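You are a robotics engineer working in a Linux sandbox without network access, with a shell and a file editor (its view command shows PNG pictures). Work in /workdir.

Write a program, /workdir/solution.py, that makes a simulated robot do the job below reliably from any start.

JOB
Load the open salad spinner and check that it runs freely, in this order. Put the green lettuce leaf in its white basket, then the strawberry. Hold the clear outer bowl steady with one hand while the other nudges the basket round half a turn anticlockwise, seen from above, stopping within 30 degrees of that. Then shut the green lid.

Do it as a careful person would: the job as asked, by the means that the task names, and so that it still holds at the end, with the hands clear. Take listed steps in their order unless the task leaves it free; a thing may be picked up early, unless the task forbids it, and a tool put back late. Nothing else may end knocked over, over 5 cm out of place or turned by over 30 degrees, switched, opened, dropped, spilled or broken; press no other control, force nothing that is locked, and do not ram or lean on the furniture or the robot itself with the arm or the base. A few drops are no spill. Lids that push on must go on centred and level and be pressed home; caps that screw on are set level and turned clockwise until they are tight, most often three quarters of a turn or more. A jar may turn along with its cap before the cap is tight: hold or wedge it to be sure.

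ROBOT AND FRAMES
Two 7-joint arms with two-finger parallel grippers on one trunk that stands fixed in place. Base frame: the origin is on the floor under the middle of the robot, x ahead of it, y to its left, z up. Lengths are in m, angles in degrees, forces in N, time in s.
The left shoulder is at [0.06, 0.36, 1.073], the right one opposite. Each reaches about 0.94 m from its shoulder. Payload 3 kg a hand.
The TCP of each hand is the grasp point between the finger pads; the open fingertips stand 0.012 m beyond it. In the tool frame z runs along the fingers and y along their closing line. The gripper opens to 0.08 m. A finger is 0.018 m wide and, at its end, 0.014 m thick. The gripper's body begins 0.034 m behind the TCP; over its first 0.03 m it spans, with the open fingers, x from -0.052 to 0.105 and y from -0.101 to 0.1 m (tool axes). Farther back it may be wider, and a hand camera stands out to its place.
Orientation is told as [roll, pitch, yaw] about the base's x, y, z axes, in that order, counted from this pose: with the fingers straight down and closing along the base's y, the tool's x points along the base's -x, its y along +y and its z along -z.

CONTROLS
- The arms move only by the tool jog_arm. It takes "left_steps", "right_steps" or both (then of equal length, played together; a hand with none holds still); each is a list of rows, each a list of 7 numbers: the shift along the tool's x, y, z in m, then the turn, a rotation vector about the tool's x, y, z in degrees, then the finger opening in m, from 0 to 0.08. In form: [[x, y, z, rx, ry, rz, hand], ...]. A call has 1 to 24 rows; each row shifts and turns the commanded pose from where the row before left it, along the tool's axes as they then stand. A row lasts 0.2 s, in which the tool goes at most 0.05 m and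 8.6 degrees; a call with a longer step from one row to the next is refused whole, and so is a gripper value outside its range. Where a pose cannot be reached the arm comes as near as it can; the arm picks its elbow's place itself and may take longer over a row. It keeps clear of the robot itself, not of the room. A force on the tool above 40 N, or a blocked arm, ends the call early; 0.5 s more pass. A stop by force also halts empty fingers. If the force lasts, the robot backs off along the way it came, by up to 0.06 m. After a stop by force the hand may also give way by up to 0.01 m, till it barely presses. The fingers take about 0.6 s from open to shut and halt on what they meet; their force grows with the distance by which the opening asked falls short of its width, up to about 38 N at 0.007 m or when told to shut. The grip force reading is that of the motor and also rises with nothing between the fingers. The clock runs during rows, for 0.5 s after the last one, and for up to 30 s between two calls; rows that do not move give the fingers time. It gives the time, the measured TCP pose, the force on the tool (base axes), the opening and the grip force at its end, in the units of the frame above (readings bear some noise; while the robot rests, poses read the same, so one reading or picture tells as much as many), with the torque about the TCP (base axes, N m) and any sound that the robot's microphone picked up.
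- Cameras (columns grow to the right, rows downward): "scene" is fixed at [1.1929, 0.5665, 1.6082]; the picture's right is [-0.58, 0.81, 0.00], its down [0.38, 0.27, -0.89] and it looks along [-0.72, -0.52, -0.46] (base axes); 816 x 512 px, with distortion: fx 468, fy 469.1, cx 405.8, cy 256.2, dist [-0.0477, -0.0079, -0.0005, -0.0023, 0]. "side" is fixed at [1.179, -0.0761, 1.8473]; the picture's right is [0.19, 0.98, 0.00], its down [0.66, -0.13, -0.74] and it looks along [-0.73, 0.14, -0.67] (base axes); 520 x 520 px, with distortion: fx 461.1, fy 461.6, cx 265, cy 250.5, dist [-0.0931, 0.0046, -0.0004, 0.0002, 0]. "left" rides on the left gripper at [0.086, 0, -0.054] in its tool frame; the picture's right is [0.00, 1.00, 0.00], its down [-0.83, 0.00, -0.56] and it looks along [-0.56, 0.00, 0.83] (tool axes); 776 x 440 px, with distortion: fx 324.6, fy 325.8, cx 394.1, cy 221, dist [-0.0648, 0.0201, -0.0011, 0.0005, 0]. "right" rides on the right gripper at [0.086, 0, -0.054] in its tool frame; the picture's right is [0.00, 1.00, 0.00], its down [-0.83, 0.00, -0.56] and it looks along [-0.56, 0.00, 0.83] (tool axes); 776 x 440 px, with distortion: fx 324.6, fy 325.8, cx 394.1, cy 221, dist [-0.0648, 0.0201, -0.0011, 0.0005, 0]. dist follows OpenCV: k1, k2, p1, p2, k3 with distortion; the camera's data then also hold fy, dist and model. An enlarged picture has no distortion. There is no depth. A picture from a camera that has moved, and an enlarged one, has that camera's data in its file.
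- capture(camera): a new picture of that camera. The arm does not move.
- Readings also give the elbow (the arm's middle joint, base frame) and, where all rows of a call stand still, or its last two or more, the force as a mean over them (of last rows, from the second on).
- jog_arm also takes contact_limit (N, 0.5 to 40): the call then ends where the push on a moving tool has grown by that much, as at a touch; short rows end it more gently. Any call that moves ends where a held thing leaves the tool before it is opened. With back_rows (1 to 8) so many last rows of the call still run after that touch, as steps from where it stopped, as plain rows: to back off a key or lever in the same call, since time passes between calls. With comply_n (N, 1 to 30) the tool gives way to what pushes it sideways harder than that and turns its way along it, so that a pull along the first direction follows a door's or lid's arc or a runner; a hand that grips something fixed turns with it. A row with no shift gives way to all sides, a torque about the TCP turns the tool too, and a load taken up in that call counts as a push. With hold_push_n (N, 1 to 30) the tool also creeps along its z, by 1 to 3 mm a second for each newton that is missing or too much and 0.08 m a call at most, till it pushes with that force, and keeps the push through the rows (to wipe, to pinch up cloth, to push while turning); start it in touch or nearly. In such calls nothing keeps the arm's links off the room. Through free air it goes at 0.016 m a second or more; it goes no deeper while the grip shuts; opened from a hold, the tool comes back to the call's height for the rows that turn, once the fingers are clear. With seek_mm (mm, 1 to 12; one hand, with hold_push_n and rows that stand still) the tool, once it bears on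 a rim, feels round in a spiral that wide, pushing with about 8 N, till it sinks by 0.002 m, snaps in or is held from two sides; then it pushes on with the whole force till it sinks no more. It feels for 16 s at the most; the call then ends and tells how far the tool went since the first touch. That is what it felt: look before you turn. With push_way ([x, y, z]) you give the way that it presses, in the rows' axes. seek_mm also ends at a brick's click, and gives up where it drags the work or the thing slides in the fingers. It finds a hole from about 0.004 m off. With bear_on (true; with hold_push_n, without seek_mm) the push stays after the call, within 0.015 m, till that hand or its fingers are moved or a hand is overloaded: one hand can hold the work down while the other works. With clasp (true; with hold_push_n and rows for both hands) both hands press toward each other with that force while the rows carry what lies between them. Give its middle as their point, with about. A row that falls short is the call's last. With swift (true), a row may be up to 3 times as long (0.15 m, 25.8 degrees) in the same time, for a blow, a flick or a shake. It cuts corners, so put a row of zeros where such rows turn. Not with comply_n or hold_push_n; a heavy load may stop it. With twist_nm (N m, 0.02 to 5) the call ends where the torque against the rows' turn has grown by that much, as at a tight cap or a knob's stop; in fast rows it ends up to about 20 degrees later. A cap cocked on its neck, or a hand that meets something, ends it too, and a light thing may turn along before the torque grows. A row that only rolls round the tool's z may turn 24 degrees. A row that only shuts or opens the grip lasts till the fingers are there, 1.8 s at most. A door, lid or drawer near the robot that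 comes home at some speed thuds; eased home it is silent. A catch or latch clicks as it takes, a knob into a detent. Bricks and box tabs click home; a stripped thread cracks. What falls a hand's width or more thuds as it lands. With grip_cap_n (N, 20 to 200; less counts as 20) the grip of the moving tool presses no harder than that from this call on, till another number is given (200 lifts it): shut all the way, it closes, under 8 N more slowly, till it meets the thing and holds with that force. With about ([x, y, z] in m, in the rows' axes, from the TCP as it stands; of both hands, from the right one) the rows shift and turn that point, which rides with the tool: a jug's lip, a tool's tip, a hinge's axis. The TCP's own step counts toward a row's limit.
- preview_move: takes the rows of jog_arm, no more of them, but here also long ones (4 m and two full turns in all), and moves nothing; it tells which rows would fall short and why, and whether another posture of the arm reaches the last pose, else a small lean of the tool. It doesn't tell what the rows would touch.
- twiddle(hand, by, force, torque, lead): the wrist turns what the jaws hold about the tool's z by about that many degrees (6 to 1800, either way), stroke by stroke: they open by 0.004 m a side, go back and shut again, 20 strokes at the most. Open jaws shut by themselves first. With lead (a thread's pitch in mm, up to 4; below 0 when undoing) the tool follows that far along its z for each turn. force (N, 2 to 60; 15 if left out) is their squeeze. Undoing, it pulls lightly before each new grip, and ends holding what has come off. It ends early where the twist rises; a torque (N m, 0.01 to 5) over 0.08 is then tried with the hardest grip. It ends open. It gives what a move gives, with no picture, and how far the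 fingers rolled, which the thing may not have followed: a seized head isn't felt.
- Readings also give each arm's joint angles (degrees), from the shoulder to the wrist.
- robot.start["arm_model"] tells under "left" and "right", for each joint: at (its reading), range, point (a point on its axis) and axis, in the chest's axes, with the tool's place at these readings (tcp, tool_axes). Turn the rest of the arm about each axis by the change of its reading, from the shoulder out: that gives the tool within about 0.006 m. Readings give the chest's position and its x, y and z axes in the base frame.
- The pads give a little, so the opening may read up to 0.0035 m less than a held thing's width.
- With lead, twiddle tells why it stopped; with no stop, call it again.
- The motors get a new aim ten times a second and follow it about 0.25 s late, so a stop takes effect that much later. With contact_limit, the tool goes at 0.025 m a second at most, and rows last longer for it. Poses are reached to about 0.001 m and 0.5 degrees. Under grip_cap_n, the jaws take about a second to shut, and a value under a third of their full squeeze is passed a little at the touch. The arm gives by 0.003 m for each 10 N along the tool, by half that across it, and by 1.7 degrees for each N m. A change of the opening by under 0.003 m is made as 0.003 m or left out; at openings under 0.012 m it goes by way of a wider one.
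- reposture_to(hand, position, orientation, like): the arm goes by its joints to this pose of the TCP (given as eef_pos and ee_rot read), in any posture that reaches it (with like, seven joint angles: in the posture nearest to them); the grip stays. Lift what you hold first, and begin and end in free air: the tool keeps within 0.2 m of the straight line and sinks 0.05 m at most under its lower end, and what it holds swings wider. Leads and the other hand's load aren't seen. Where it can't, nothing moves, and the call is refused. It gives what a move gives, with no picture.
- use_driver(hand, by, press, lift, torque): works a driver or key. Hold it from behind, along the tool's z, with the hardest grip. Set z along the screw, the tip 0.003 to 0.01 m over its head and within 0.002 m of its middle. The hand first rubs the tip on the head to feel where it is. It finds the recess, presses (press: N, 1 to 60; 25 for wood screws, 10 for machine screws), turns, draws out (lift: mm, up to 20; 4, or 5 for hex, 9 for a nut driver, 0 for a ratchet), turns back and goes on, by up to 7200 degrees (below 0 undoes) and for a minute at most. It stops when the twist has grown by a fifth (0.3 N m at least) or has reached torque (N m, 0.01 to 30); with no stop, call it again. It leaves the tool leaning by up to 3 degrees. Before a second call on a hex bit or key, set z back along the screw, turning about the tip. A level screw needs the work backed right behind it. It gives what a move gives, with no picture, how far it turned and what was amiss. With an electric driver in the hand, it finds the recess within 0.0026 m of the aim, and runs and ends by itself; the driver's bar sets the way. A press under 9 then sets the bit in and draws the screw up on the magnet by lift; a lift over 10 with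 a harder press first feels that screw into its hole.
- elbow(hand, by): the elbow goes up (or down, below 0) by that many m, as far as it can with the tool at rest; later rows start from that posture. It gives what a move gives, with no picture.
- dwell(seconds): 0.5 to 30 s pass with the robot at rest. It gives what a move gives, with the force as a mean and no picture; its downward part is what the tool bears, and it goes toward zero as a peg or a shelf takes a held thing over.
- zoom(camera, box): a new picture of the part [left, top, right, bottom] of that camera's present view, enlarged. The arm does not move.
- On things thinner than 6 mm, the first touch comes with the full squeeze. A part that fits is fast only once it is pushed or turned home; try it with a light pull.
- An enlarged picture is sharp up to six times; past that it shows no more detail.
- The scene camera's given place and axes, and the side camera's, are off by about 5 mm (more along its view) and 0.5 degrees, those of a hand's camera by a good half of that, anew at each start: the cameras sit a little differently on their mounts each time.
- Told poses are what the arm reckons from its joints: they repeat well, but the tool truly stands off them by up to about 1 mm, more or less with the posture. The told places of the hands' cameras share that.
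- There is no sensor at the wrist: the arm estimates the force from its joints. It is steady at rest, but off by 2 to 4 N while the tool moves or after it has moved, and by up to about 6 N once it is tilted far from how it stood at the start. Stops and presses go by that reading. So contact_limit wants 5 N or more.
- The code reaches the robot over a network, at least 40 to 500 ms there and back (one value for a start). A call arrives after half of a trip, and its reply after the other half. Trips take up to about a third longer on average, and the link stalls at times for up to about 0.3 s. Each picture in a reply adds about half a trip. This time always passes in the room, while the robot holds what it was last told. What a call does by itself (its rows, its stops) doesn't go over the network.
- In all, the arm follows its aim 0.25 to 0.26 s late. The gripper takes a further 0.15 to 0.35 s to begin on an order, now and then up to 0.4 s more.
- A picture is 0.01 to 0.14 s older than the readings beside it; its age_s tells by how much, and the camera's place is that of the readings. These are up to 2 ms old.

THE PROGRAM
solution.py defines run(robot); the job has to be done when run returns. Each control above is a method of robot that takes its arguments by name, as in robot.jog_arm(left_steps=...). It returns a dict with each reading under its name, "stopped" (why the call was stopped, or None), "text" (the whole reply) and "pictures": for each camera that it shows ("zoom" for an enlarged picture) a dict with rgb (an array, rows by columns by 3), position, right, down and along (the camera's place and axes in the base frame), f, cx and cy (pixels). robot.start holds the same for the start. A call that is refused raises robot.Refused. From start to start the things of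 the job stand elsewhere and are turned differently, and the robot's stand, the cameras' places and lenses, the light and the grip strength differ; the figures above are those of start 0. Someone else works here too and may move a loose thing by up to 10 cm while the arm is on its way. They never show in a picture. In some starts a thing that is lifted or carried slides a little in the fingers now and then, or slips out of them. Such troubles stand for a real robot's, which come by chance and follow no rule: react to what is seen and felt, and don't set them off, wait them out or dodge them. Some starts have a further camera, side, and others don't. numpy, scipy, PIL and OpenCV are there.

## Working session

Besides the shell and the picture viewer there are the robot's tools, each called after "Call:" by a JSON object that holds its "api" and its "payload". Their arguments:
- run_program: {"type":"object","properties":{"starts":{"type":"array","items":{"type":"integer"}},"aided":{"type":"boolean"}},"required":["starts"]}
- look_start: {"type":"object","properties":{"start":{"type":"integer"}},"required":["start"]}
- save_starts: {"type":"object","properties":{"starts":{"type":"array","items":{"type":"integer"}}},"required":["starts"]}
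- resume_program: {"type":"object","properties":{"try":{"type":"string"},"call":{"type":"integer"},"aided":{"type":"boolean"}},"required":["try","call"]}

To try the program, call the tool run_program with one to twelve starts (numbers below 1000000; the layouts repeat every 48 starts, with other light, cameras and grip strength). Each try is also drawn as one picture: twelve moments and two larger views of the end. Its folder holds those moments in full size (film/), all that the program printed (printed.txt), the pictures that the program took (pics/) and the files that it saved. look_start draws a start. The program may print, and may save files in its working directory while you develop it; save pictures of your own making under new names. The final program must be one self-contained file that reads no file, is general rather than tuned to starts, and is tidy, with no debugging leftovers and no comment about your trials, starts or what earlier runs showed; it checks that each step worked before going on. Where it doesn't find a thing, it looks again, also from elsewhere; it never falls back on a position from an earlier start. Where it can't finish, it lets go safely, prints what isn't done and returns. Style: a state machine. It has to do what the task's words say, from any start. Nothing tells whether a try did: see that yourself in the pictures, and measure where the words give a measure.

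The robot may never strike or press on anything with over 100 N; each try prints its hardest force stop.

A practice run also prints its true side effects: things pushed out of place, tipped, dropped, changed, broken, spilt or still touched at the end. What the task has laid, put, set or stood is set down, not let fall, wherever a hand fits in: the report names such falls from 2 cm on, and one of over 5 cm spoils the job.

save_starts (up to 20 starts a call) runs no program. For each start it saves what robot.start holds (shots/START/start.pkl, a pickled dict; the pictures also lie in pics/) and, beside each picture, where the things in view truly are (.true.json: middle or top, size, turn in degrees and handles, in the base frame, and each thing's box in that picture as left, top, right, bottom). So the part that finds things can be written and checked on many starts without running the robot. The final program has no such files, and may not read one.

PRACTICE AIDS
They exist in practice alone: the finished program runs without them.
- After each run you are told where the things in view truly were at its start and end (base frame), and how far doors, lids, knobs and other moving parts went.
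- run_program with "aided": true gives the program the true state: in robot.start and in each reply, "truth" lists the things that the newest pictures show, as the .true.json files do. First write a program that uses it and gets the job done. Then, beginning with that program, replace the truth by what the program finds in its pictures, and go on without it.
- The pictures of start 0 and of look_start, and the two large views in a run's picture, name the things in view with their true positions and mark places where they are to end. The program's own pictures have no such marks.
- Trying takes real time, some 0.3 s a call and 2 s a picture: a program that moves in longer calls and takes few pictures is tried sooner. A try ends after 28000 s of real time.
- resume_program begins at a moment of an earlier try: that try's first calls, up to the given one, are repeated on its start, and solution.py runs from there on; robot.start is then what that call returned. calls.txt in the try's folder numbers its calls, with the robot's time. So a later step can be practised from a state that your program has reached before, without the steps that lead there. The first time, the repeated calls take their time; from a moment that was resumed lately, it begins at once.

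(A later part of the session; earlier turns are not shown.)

Call:
{"api": "run_program", "payload": {"starts": [1171,1189,1152,1155,1158,1161,1164,1167,1174,1177,1180,1183]}}

```text
start 1171: the program ran to its end; ended at 316 s after 178 calls; force stops 0; side effects: none; picture: runs/101_start1171/film.png
truly, at the start (base frame, m): lettuce leaf middle [0.727, -0.334, 0.904], turned -152.0 degrees; salad spinner basket top [0.703, -0.113, 0.916], turned 81.0 degrees; strawberry middle [0.887, 0.343, 0.914], turned -41.0 degrees; salad spinner middle [0.696, -0.112, 0.964], turned 81.0 degrees; salad spinner basket middle [0.703, -0.113, 0.947], turned to -0.0 degrees (shut 0.0, open 360.0); salad spinner lid middle [0.532, -0.085, 1.158], turned to 105.0 degrees (shut 0.0, open 105.0); salad spinner crank middle [0.497, -0.079, 1.103], turned to 0.0 degrees (shut 0.0, open 360.0)
truly, at the end (base frame, m): lettuce leaf middle [0.744, -0.108, 0.92], turned 17.0 degrees; salad spinner middle [0.695, -0.112, 0.964], turned 81.0 degrees; salad spinner basket middle [0.702, -0.114, 0.947], turned to 177.3 degrees (shut 0.0, open 360.0); salad spinner lid middle [0.704, -0.114, 1.029], turned to -0.0 degrees (shut 0.0, open 105.0); food dehydrator heat dial middle [0.21, 0.766, 1.137], turned to 0.0 degrees (shut 0.0, open 180.0)
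truly, parts that move: salad spinner basket turns from 0 (shut) to 360 (open) degrees: -0 at the start, -0 to 59.8 on the way, 59.7 at the end; salad spinner lid turns from 0 (shut) to 105 (open) degrees: 105 at the start, -0 to 105 on the way, -0 at the end; salad spinner crank turns from 0 (shut) to 360 (open) degrees: 0 at the start, 0 to 0.1 on the way, 0.1 at the end; food dehydrator heat dial turns from 0 (shut) to 180 (open) degrees: 0 at the start, 0 to 0 on the way, 0 at the end; cutlery top drawer slides from 0 (shut) to 380 (open) mm: 0 at the start, 0 to 0 on the way, 0 at the end; food dehydrator door turns from 0 (shut) to 110 (open) degrees: 0 at the start, 0 to 0 on the way, 0 at the end; butter churn paddle turns from 0 (shut) to 360 (open) degrees: 0 at the start, 0 to 0 on the way, 0 at the end; butter churn crank turns from 0 (shut) to 360 (open) degrees: 0 at the start, 0 to 0 on the way, 0 at the end
The job is done.

start 1189: the program ran to its end; ended at 322 s after 158 calls; force stops 0; side effects: none; picture: runs/101_start1189/film.png
truly, at the start (base frame, m): lettuce leaf middle [0.597, -0.357, 0.904], turned 132.0 degrees; salad spinner basket top [0.694, -0.115, 0.916], turned 179.0 degrees; strawberry middle [0.833, 0.346, 0.914], turned -141.0 degrees; salad spinner middle [0.694, -0.123, 0.964], turned 179.0 degrees; salad spinner basket middle [0.694, -0.115, 0.947], turned to -0.0 degrees (shut 0.0, open 360.0); salad spinner lid middle [0.69, -0.288, 1.158], turned to 105.0 degrees (shut 0.0, open 105.0); salad spinner crank middle [0.69, -0.324, 1.103], turned to -0.0 degrees (shut 0.0, open 360.0)
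truly, at the end (base frame, m): lettuce leaf middle [0.708, -0.074, 0.92], turned -116.0 degrees; salad spinner basket top [0.693, -0.116, 0.916], turned -1.0 degrees; strawberry middle [0.685, -0.096, 0.93], turned 91.0 degrees; salad spinner middle [0.693, -0.123, 0.964], turned 179.0 degrees; salad spinner basket middle [0.693, -0.116, 0.947], turned to 179.6 degrees (shut 0.0, open 360.0); salad spinner lid middle [0.693, -0.114, 1.029], turned to -0.0 degrees (shut 0.0, open 105.0)
truly, parts that move: salad spinner basket turns from 0 (shut) to 360 (open) degrees: -0 at the start, -0 to -0 on the way, 0 at the end; salad spinner lid turns from 0 (shut) to 105 (open) degrees: 105 at the start, -0 to 105 on the way, -0 at the end; salad spinner crank turns from 0 (shut) to 360 (open) degrees: -0 at the start, -0 to -0 on the way, 0 at the end; cutlery top drawer slides from 0 (shut) to 380 (open) mm: 0 at the start, 0 to 0 on the way, 0 at the end; soda maker vent button slides from 0 (shut) to 3 (open) mm: -0 at the start, -0 to -0 on the way, -0 at the end; soda maker ram slides from -2 (shut) to 51 (open) mm: 0 at the start, 0 to 0 on the way, 0 at the end; cutlery second drawer slides from 0 (shut) to 380 (open) mm: 0 at the start, 0 to 0 on the way, 0 at the end; salad spinner basket turns from 0 (shut) to 360 (open) degrees: 0 at the start, -0.2 to 179.5 on the way, 179.3 at the end
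The job is done.

start 1152: the program ran to its end; ended at 323 s after 169 calls; force stops 0; side effects: none; picture: runs/101_start1152/film.png
truly, at the start (base frame, m): lettuce leaf middle [0.663, -0.211, 0.904], turned 22.0 degrees; salad spinner basket top [0.617, 0.178, 0.916], turned 91.0 degrees; strawberry middle [0.628, 0.395, 0.914], turned 106.0 degrees; salad spinner middle [0.609, 0.178, 0.964], turned 91.0 degrees; salad spinner basket middle [0.617, 0.178, 0.947], turned to -0.0 degrees (shut 0.0, open 360.0); salad spinner lid middle [0.444, 0.176, 1.158], turned to 105.0 degrees (shut 0.0, open 105.0); salad spinner crank middle [0.408, 0.176, 1.103], turned to -0.0 degrees (shut 0.0, open 360.0)
truly, at the end (base frame, m): lettuce leaf middle [0.664, 0.16, 0.92], turned 147.0 degrees; strawberry middle [0.638, 0.214, 0.93], turned -112.0 degrees; salad spinner middle [0.615, 0.177, 0.964], turned 89.0 degrees; salad spinner basket middle [0.622, 0.176, 0.947], turned to 178.6 degrees (shut 0.0, open 360.0); salad spinner lid middle [0.624, 0.176, 1.029], turned to -0.0 degrees (shut 0.0, open 105.0)
truly, parts that move: salad spinner basket turns from 0 (shut) to 360 (open) degrees: -0 at the start, -0 to 0.1 on the way, 0.1 at the end; salad spinner lid turns from 0 (shut) to 105 (open) degrees: 105 at the start, -0 to 105 on the way, -0 at the end; salad spinner crank turns from 0 (shut) to 360 (open) degrees: -0 at the start, -0.4 to -0 on the way, -0.4 at the end; cutlery top drawer slides from 0 (shut) to 380 (open) mm: 0 at the start, 0 to 0 on the way, 0 at the end; food dehydrator door turns from 0 (shut) to 110 (open) degrees: 0 at the start, 0 to 0 on the way, 0 at the end; cutlery second drawer slides from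 0 (shut) to 380 (open) mm: 0 at the start, 0 to 0 on the way, 0 at the end; salad spinner basket turns from 0 (shut) to 360 (open) degrees: 0.3 at the start, 0.3 to 0.3 on the way, 0.3 at the end; salad spinner basket turns from 0 (shut) to 360 (open) degrees: 0.3 at the start, -0.2 to 148.8 on the way, 148.8 at the end
The job is done.

start 1155: the program ran to its end; ended at 322 s after 171 calls; force stops 0; side effects: none; picture: runs/101_start1155/film.png
truly, at the start (base frame, m): lettuce leaf middle [0.786, -0.505, 0.904], turned 25.0 degrees; salad spinner basket top [0.718, -0.092, 0.916], turned -173.0 degrees; strawberry middle [0.75, 0.118, 0.914], turned 75.0 degrees; salad spinner middle [0.719, -0.099, 0.964], turned -173.0 degrees; salad spinner basket middle [0.718, -0.092, 0.947], turned to -0.0 degrees (shut 0.0, open 360.0); salad spinner lid middle [0.739, -0.263, 1.158], turned to 105.0 degrees (shut 0.0, open 105.0)
truly, at the end (base frame, m): lettuce leaf middle [0.687, -0.068, 0.92], turned -56.0 degrees; salad spinner middle [0.72, -0.1, 0.964], turned -173.0 degrees; salad spinner basket middle [0.719, -0.092, 0.947], turned to 179.6 degrees (shut 0.0, open 360.0); salad spinner lid middle [0.719, -0.09, 1.029], turned to -0.0 degrees (shut 0.0, open 105.0); food dehydrator heat dial middle [0.21, 0.916, 1.137], turned to 0.0 degrees (shut 0.0, open 180.0)
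truly, parts that move: salad spinner basket turns from 0 (shut) to 360 (open) degrees: -0 at the start, -0 to -0 on the way, -0 at the end; salad spinner lid turns from 0 (shut) to 105 (open) degrees: 105 at the start, -0 to 105 on the way, -0 at the end; salad spinner crank turns from 0 (shut) to 360 (open) degrees: -0 at the start, -0 to -0 on the way, 0 at the end; cutlery top drawer slides from 0 (shut) to 380 (open) mm: 0 at the start, 0 to 0 on the way, 0 at the end; salad spinner basket turns from 0 (shut) to 360 (open) degrees: -0 at the start, -0 to -0 on the way, -0 at the end; salad spinner basket turns from 0 (shut) to 360 (open) degrees: -0.1 at the start, -0.1 to 178.4 on the way, 178.3 at the end; food dehydrator heat dial turns from 0 (shut) to 180 (open) degrees: 0 at the start, 0 to 0 on the way, 0 at the end; salad spinner basket turns from 0 (shut) to 360 (open) degrees: 178.6 at the start, 178.6 to 179.6 on the way, 179.6 at the end
The job is done.

start 1158: the program ran to its end; ended at 363 s after 197 calls; force stops 0; side effects: none; picture: runs/101_start1158/film.png
truly, at the start (base frame, m): lettuce leaf middle [0.746, -0.283, 0.904], turned -88.0 degrees; salad spinner basket top [0.623, -0.04, 0.916], turned 171.0 degrees; strawberry middle [0.536, 0.235, 0.914], turned -175.0 degrees; salad spinner middle [0.622, -0.047, 0.964], turned 171.0 degrees; salad spinner basket middle [0.623, -0.04, 0.947], turned to 0.0 degrees (shut 0.0, open 360.0); salad spinner lid middle [0.597, -0.211, 1.158], turned to 105.0 degrees (shut 0.0, open 105.0); salad spinner crank middle [0.591, -0.246, 1.103], turned to -0.0 degrees (shut 0.0, open 360.0)
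truly, at the end (base frame, m): lettuce leaf middle [0.65, -0.01, 0.92], turned -126.0 degrees; salad spinner middle [0.622, -0.044, 0.964], turned 170.0 degrees; salad spinner basket middle [0.623, -0.037, 0.947], turned to 182.5 degrees (shut 0.0, open 360.0); salad spinner lid middle [0.623, -0.035, 1.029], turned to -0.0 degrees (shut 0.0, open 105.0); food dehydrator heat dial middle [0.11, 0.866, 1.137], turned to 0.0 degrees (shut 0.0, open 180.0)
truly, parts that move: salad spinner basket turns from 0 (shut) to 360 (open) degrees: 0 at the start, -0.4 to 182.4 on the way, 182.4 at the end; salad spinner lid turns from 0 (shut) to 105 (open) degrees: 105 at the start, -0 to 105 on the way, -0 at the end; salad spinner crank turns from 0 (shut) to 360 (open) degrees: -0 at the start, -0 to 0.1 on the way, 0.1 at the end; food dehydrator heat dial turns from 0 (shut) to 180 (open) degrees: 0 at the start, 0 to 0 on the way, 0 at the end; citrus press ram slides from -2 (shut) to 64 (open) mm: -0 at the start, -0 to -0 on the way, -0 at the end; bottle capper ram slides from -2 (shut) to 54 (open) mm: -0 at the start, -0 to -0 on the way, -0 at the end; bottle capper lever turns from 0 (shut) to 100 (open) degrees: -0 at the start, -0 to -0 on the way, -0 at the end; cutlery top drawer slides from 0 (shut) to 380 (open) mm: 0 at the start, 0 to 0 on the way, 0 at the end
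The job is done.

start 1161: the program ran to its end; ended at 397 s after 189 calls; force stops 0; side effects: none; picture: runs/101_start1161/film.png
truly, at the start (base frame, m): lettuce leaf middle [0.707, -0.292, 0.904], turned -170.0 degrees; salad spinner basket top [0.726, 0.035, 0.916], turned -39.0 degrees; strawberry middle [0.583, 0.401, 0.914], turned 37.0 degrees; salad spinner middle [0.731, 0.041, 0.964], turned -39.0 degrees; salad spinner basket middle [0.726, 0.035, 0.947], turned to -0.0 degrees (shut 0.0, open 360.0); salad spinner lid middle [0.834, 0.17, 1.158], turned to 105.0 degrees (shut 0.0, open 105.0)
truly, at the end (base frame, m): lettuce leaf middle [0.688, 0.02, 0.92], turned 34.0 degrees; salad spinner middle [0.729, 0.037, 0.964], turned -39.0 degrees; salad spinner basket middle [0.724, 0.031, 0.947], turned to 179.4 degrees (shut 0.0, open 360.0); salad spinner lid middle [0.723, 0.029, 1.029], turned to -0.0 degrees (shut 0.0, open 105.0)
truly, parts that move: salad spinner basket turns from 0 (shut) to 360 (open) degrees: -0 at the start, -0 to -0 on the way, 0 at the end; salad spinner lid turns from 0 (shut) to 105 (open) degrees: 105 at the start, -0 to 105 on the way, -0 at the end; salad spinner crank turns from 0 (shut) to 360 (open) degrees: -0 at the start, -0 to 0.1 on the way, 0.1 at the end; cutlery top drawer slides from 0 (shut) to 380 (open) mm: 0 at the start, 0 to 0 on the way, 0 at the end; cutlery second drawer slides from 0 (shut) to 380 (open) mm: 0 at the start, 0 to 0 on the way, 0 at the end; salad spinner basket turns from 0 (shut) to 360 (open) degrees: -0 at the start, -0.4 to 179.5 on the way, 179.5 at the end; salad spinner basket turns from 0 (shut) to 360 (open) degrees: 179.5 at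 the start, 179.5 to 179.5 on the way, 179.5 at the end; soda maker ram slides from -2 (shut) to 51 (open) mm: 0 at the start, 0 to 0 on the way, 0 at the end
The job is done.

start 1164: the program ran to its end; ended at 375 s after 184 calls; force stops 0; side effects: none; picture: runs/101_start1164/film.png
truly, at the start (base frame, m): lettuce leaf middle [0.776, -0.225, 0.904], turned 149.0 degrees; salad spinner basket top [0.663, 0.057, 0.916], turned 99.0 degrees; strawberry middle [0.733, 0.329, 0.914], turned 82.0 degrees; salad spinner middle [0.656, 0.056, 0.964], turned 99.0 degrees; salad spinner basket middle [0.663, 0.057, 0.947], turned to -0.0 degrees (shut 0.0, open 360.0); salad spinner lid middle [0.492, 0.031, 1.158], turned to 105.0 degrees (shut 0.0, open 105.0); salad spinner crank middle [0.457, 0.025, 1.103], turned to -0.0 degrees (shut 0.0, open 360.0)
truly, at the end (base frame, m): lettuce leaf middle [0.699, 0.083, 0.92], turned -148.0 degrees; salad spinner middle [0.658, 0.055, 0.964], turned 98.0 degrees; salad spinner basket middle [0.665, 0.056, 0.947], turned to 179.6 degrees (shut 0.0, open 360.0); salad spinner lid middle [0.667, 0.056, 1.029], turned to -0.0 degrees (shut 0.0, open 105.0)
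truly, parts that move: salad spinner basket turns from 0 (shut) to 360 (open) degrees: -0 at the start, -0.3 to -0 on the way, -0.3 at the end; salad spinner lid turns from 0 (shut) to 105 (open) degrees: 105 at the start, -0 to 105 on the way, -0 at the end; salad spinner crank turns from 0 (shut) to 360 (open) degrees: -0 at the start, -0 to 0.1 on the way, 0 at the end; cutlery top drawer slides from 0 (shut) to 380 (open) mm: 0 at the start, 0 to 0 on the way, 0 at the end; salad spinner basket turns from 0 (shut) to 360 (open) degrees: -0.3 at the start, -0.3 to -0.3 on the way, -0.3 at the end; salad spinner basket turns from 0 (shut) to 360 (open) degrees: -0.3 at the start, -0.4 to -0.3 on the way, -0.4 at the end; salad spinner basket turns from 0 (shut) to 360 (open) degrees: -0.4 at the start, -0.5 to 179.7 on the way, 179.6 at the end; salad spinner basket turns from 0 (shut) to 360 (open) degrees: 179.6 at the start, 179.6 to 179.6 on the way, 179.6 at the end
pick: the lettuce leaf has been moved
The job is done.

start 1167: the program ran to its end; ended at 359 s after 161 calls; force stops 0; side effects: none; picture: runs/101_start1167/film.png
truly, at the start (base frame, m): lettuce leaf middle [0.624, -0.222, 0.904], turned 60.0 degrees; salad spinner basket top [0.627, 0.016, 0.916], turned 3.0 degrees; strawberry middle [0.604, 0.363, 0.914], turned 158.0 degrees; salad spinner middle [0.627, 0.023, 0.964], turned 3.0 degrees; salad spinner basket middle [0.627, 0.016, 0.947], turned to -0.0 degrees (shut 0.0, open 360.0); salad spinner lid middle [0.618, 0.189, 1.158], turned to 105.0 degrees (shut 0.0, open 105.0)
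truly, at the end (base frame, m): lettuce leaf middle [0.596, -0.008, 0.92], turned -132.0 degrees; salad spinner basket top [0.627, 0.016, 0.916], turned -173.0 degrees; strawberry middle [0.651, -0.001, 0.93], turned 162.0 degrees; salad spinner middle [0.626, 0.023, 0.964], turned 1.0 degrees; salad spinner basket middle [0.627, 0.016, 0.947], turned to 185.8 degrees (shut 0.0, open 360.0); salad spinner lid middle [0.627, 0.014, 1.029], turned to -0.0 degrees (shut 0.0, open 105.0)
truly, parts that move: salad spinner basket turns from 0 (shut) to 360 (open) degrees: -0 at the start, -0 to 185.8 on the way, 185.8 at the end; salad spinner lid turns from 0 (shut) to 105 (open) degrees: 105 at the start, -0 to 105 on the way, -0 at the end; salad spinner crank turns from 0 (shut) to 360 (open) degrees: -0 at the start, -0 to 0.8 on the way, 0.6 at the end; cutlery top drawer slides from 0 (shut) to 380 (open) mm: 0 at the start, 0 to 0 on the way, 0 at the end; salad spinner basket turns from 0 (shut) to 360 (open) degrees: 0 at the start, -0.1 to 185 on the way, 184.9 at the end; salad spinner basket turns from 0 (shut) to 360 (open) degrees: 186 at the start, 186 to 186.2 on the way, 186.2 at the end; salad spinner basket turns from 0 (shut) to 360 (open) degrees: 186.3 at the start, 186.3 to 186.3 on the way, 186.3 at the end
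The job is done.

start 1174: the program ran to its end; ended at 327 s after 181 calls; force stops 0; side effects: none; picture: runs/101_start1174/film.png
truly, at the start (base frame, m): lettuce leaf middle [0.595, -0.269, 0.904], turned -91.0 degrees; salad spinner basket top [0.715, 0.134, 0.916], turned -33.0 degrees; strawberry middle [0.676, 0.399, 0.914], turned 176.0 degrees; salad spinner middle [0.719, 0.14, 0.964], turned -33.0 degrees; salad spinner basket middle [0.715, 0.134, 0.947], turned to 0.0 degrees (shut 0.0, open 360.0); salad spinner lid middle [0.808, 0.28, 1.158], turned to 105.0 degrees (shut 0.0, open 105.0)
truly, at the end (base frame, m): lettuce leaf middle [0.696, 0.095, 0.92], turned -102.0 degrees; salad spinner basket top [0.71, 0.133, 0.916], turned 144.0 degrees; salad spinner middle [0.714, 0.139, 0.964], turned -34.0 degrees; salad spinner basket middle [0.71, 0.133, 0.947], turned to 178.5 degrees (shut 0.0, open 360.0); salad spinner lid middle [0.709, 0.132, 1.029], turned to -0.0 degrees (shut 0.0, open 105.0); food dehydrator heat dial middle [0.21, 0.866, 1.137], turned to 0.0 degrees (shut 0.0, open 180.0)
truly, parts that move: salad spinner basket turns from 0 (shut) to 360 (open) degrees: 0 at the start, 0 to 0.1 on the way, 0.1 at the end; salad spinner lid turns from 0 (shut) to 105 (open) degrees: 105 at the start, -0 to 105 on the way, -0 at the end; food dehydrator heat dial turns from 0 (shut) to 180 (open) degrees: 0 at the start, 0 to 0 on the way, 0 at the end; salad spinner basket turns from 0 (shut) to 360 (open) degrees: 0 at the start, 0 to 0 on the way, 0 at the end; cutlery top drawer slides from 0 (shut) to 380 (open) mm: 0 at the start, 0 to 0 on the way, 0 at the end; cutlery second drawer slides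 from 0 (shut) to 380 (open) mm: 0 at the start, 0 to 0 on the way, 0 at the end; food dehydrator door turns from 0 (shut) to 110 (open) degrees: 0 at the start, 0 to 0 on the way, 0 at the end; salad spinner basket turns from 0 (shut) to 360 (open) degrees: 0.2 at the start, 0.2 to 0.2 on the way, 0.2 at the end
pick: the lettuce leaf has been moved
The job is done.

start 1177: the program ran to its end; ended at 293 s after 161 calls; force stops 0; side effects: none; picture: runs/101_start1177/film.png
truly, at the start (base frame, m): lettuce leaf middle [0.697, -0.259, 0.904], turned -95.0 degrees; salad spinner basket top [0.658, -0.014, 0.916], turned 76.0 degrees; strawberry middle [0.874, 0.104, 0.914], turned 28.0 degrees; salad spinner middle [0.651, -0.012, 0.964], turned 76.0 degrees; salad spinner basket middle [0.658, -0.014, 0.947], turned to -0.0 degrees (shut 0.0, open 360.0); salad spinner lid middle [0.49, 0.028, 1.158], turned to 105.0 degrees (shut 0.0, open 105.0); salad spinner crank middle [0.455, 0.036, 1.103], turned to -0.0 degrees (shut 0.0, open 360.0)
truly, at the end (base frame, m): lettuce leaf middle [0.669, -0.059, 0.92], turned 100.0 degrees; salad spinner middle [0.648, -0.014, 0.964], turned 75.0 degrees; salad spinner basket middle [0.655, -0.016, 0.947], turned to 180.1 degrees (shut 0.0, open 360.0); salad spinner lid middle [0.657, -0.017, 1.029], turned to -0.0 degrees (shut 0.0, open 105.0); food dehydrator heat dial middle [0.16, 0.866, 1.137], turned to 0.0 degrees (shut 0.0, open 180.0)
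truly, parts that move: salad spinner basket turns from 0 (shut) to 360 (open) degrees: -0 at the start, -0 to 0.5 on the way, 0.5 at the end; salad spinner lid turns from 0 (shut) to 105 (open) degrees: 105 at the start, -0 to 105 on the way, -0 at the end; salad spinner crank turns from 0 (shut) to 360 (open) degrees: -0 at the start, -0 to 0.2 on the way, 0.2 at the end; food dehydrator heat dial turns from 0 (shut) to 180 (open) degrees: 0 at the start, 0 to 0 on the way, 0 at the end; cutlery top drawer slides from 0 (shut) to 380 (open) mm: 0 at the start, 0 to 0 on the way, 0 at the end; butter churn crank turns from 0 (shut) to 360 (open) degrees: 0 at the start, 0 to 0 on the way, 0 at the end; salad spinner basket turns from 0 (shut) to 360 (open) degrees: 0.5 at the start, 0.4 to 179.8 on the way, 179.7 at the end; salad spinner basket turns from 0 (shut) to 360 (open) degrees: 180 at the start, 180 to 180 on the way, 180 at the end
The job is done.

start 1180: the program ran to its end; ended at 403 s after 197 calls; force stops 0; side effects: none; picture: runs/101_start1180/film.png
truly, at the start (base frame, m): lettuce leaf middle [0.609, -0.447, 0.904], turned -99.0 degrees; salad spinner basket top [0.646, 0.03, 0.916], turned 134.0 degrees; strawberry middle [0.835, 0.472, 0.914], turned 165.0 degrees; salad spinner middle [0.641, 0.025, 0.964], turned 134.0 degrees; salad spinner basket middle [0.646, 0.03, 0.947], turned to -0.0 degrees (shut 0.0, open 360.0); salad spinner lid middle [0.521, -0.09, 1.158], turned to 105.0 degrees (shut 0.0, open 105.0); salad spinner crank middle [0.496, -0.115, 1.103], turned to -0.0 degrees (shut 0.0, open 360.0)
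truly, at the end (base frame, m): lettuce leaf middle [0.648, 0.071, 0.92], turned -90.0 degrees; salad spinner basket top [0.643, 0.032, 0.916], turned -47.0 degrees; strawberry middle [0.669, 0.021, 0.93], turned 12.0 degrees; salad spinner middle [0.638, 0.027, 0.964], turned 135.0 degrees; salad spinner basket middle [0.643, 0.032, 0.947], turned to 178.7 degrees (shut 0.0, open 360.0); salad spinner lid middle [0.645, 0.034, 1.029], turned to -0.0 degrees (shut 0.0, open 105.0)
truly, parts that move: salad spinner basket turns from 0 (shut) to 360 (open) degrees: -0 at the start, -0 to -0 on the way, 0 at the end; salad spinner lid turns from 0 (shut) to 105 (open) degrees: 105 at the start, -0 to 105 on the way, -0 at the end; salad spinner crank turns from 0 (shut) to 360 (open) degrees: -0 at the start, -0.1 to 0.1 on the way, -0.1 at the end; cutlery top drawer slides from 0 (shut) to 380 (open) mm: 0 at the start, 0 to 0 on the way, 0 at the end; butter churn paddle turns from 0 (shut) to 360 (open) degrees: 0 at the start, 0 to 0 on the way, 0 at the end; butter churn crank turns from 0 (shut) to 360 (open) degrees: 0 at the start, 0 to 0 on the way, 0 at the end; cutlery second drawer slides from 0 (shut) to 380 (open) mm: 0 at the start, 0 to 0 on the way, 0 at the end; salad spinner basket turns from 0 (shut) to 360 (open) degrees: -0 at the start, -0 to -0 on the way, -0 at the end
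pick: the lettuce leaf has been moved
The job is done.

start 1183: the program ran to its end; ended at 311 s after 156 calls; force stops 0; side effects: none; picture: runs/101_start1183/film.png
truly, at the start (base frame, m): lettuce leaf middle [0.648, -0.277, 0.904], turned 55.0 degrees; salad spinner basket top [0.702, -0.068, 0.916], turned 81.0 degrees; strawberry middle [0.855, 0.195, 0.914], turned -159.0 degrees; salad spinner middle [0.695, -0.067, 0.964], turned 81.0 degrees; salad spinner basket middle [0.702, -0.068, 0.947], turned to 0.0 degrees (shut 0.0, open 360.0); salad spinner lid middle [0.531, -0.041, 1.158], turned to 105.0 degrees (shut 0.0, open 105.0); salad spinner crank middle [0.496, -0.035, 1.103], turned to -0.0 degrees (shut 0.0, open 360.0)
truly, at the end (base frame, m): lettuce leaf middle [0.743, -0.05, 0.92], turned -158.0 degrees; salad spinner middle [0.695, -0.068, 0.964], turned 81.0 degrees; salad spinner basket middle [0.703, -0.069, 0.947], turned to 177.4 degrees (shut 0.0, open 360.0); salad spinner lid middle [0.705, -0.069, 1.029], turned to -0.0 degrees (shut 0.0, open 105.0)
truly, parts that move: salad spinner basket turns from 0 (shut) to 360 (open) degrees: 0 at the start, 0 to 177.9 on the way, 177.5 at the end; salad spinner lid turns from 0 (shut) to 105 (open) degrees: 105 at the start, -0 to 105 on the way, -0 at the end; salad spinner crank turns from 0 (shut) to 360 (open) degrees: -0 at the start, -0 to 0.2 on the way, 0.2 at the end; cutlery top drawer slides from 0 (shut) to 380 (open) mm: 0 at the start, 0 to 0 on the way, 0 at the end; salad spinner basket turns from 0 (shut) to 360 (open) degrees: 177.9 at the start, 177.9 to 177.9 on the way, 177.9 at the end; salad spinner basket turns from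 0 (shut) to 360 (open) degrees: 177.7 at the start, 177.7 to 177.7 on the way, 177.7 at the end; salad spinner basket turns from 0 (shut) to 360 (open) degrees: 177.3 at the start, 177.3 to 177.3 on the way, 177.3 at the end; salad spinner basket turns from 0 (shut) to 360 (open) degrees: 177.4 at the start, 177.4 to 177.4 on the way, 177.4 at the end
The job is done.
```

```bash
cd /workdir && python tmp/sheet.py 101 && cat tmp/sheet.py | head -60
```

```text
# per try: the two looks into the basket round the turn, and the last picture
import glob, os, sys, json, numpy as np
from PIL import Image, ImageDraw
ds=sorted(glob.glob(f'runs/{sys.argv[1]}_start*'))
W,H=310,220
sheet=Image.new('RGB',(W*6,H*((len(ds)+1)//2)))
for r,dd in enumerate(ds):
    fs=sorted(glob.glob(dd+'/pics/*.png'))
    i=max(j for j,f in enumerate(fs) if f.endswith('_scene.png'))
    def top(f):
        p=json.load(open(f[:-3]+'json')); return p['along'][2]<-0.9 and 1.18<p['position'][2]<1.36
    looks=[f for f in fs[:i] if top(f)][-4:]
    def n(f): return int(os.path.basename(f)[:3])
    gaps=[n(b)-n(a) for a,b in zip(fs[:i],fs[1:i])]
    after=[b for a,b in zip(fs[:i],fs[1:i]) if n(b)-n(a)>22][-1]
    before=[f for f in fs[:i] if n(f)<n(after) and top(f)]
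    # the last two pictures before the turn may be the holder's; take the latest with the fingers wide
    before=before[-2] if len(before)>1 and n(before[-1])==n(fs[fs.index(after)-1]) else before[-1]
    for c,f in enumerate([before,after,fs[-1]]):
        im=Image.open(f).convert('RGB'); w,h=im.size; im=im.crop((w//2-h*W//H//2,0,w//2+h*W//H//2,h)).resize((W,H))
        d=ImageDraw.Draw(im); d.rectangle([0,0,130,12],fill='black'); d.text((2,0),f'{dd.split("start")[1]} {os.path.basename(f)}',fill='yellow')
        sheet.paste(im,((c+3*(r%2))*W,r//2*H))
sheet.save('tmp/sheet.png')
```

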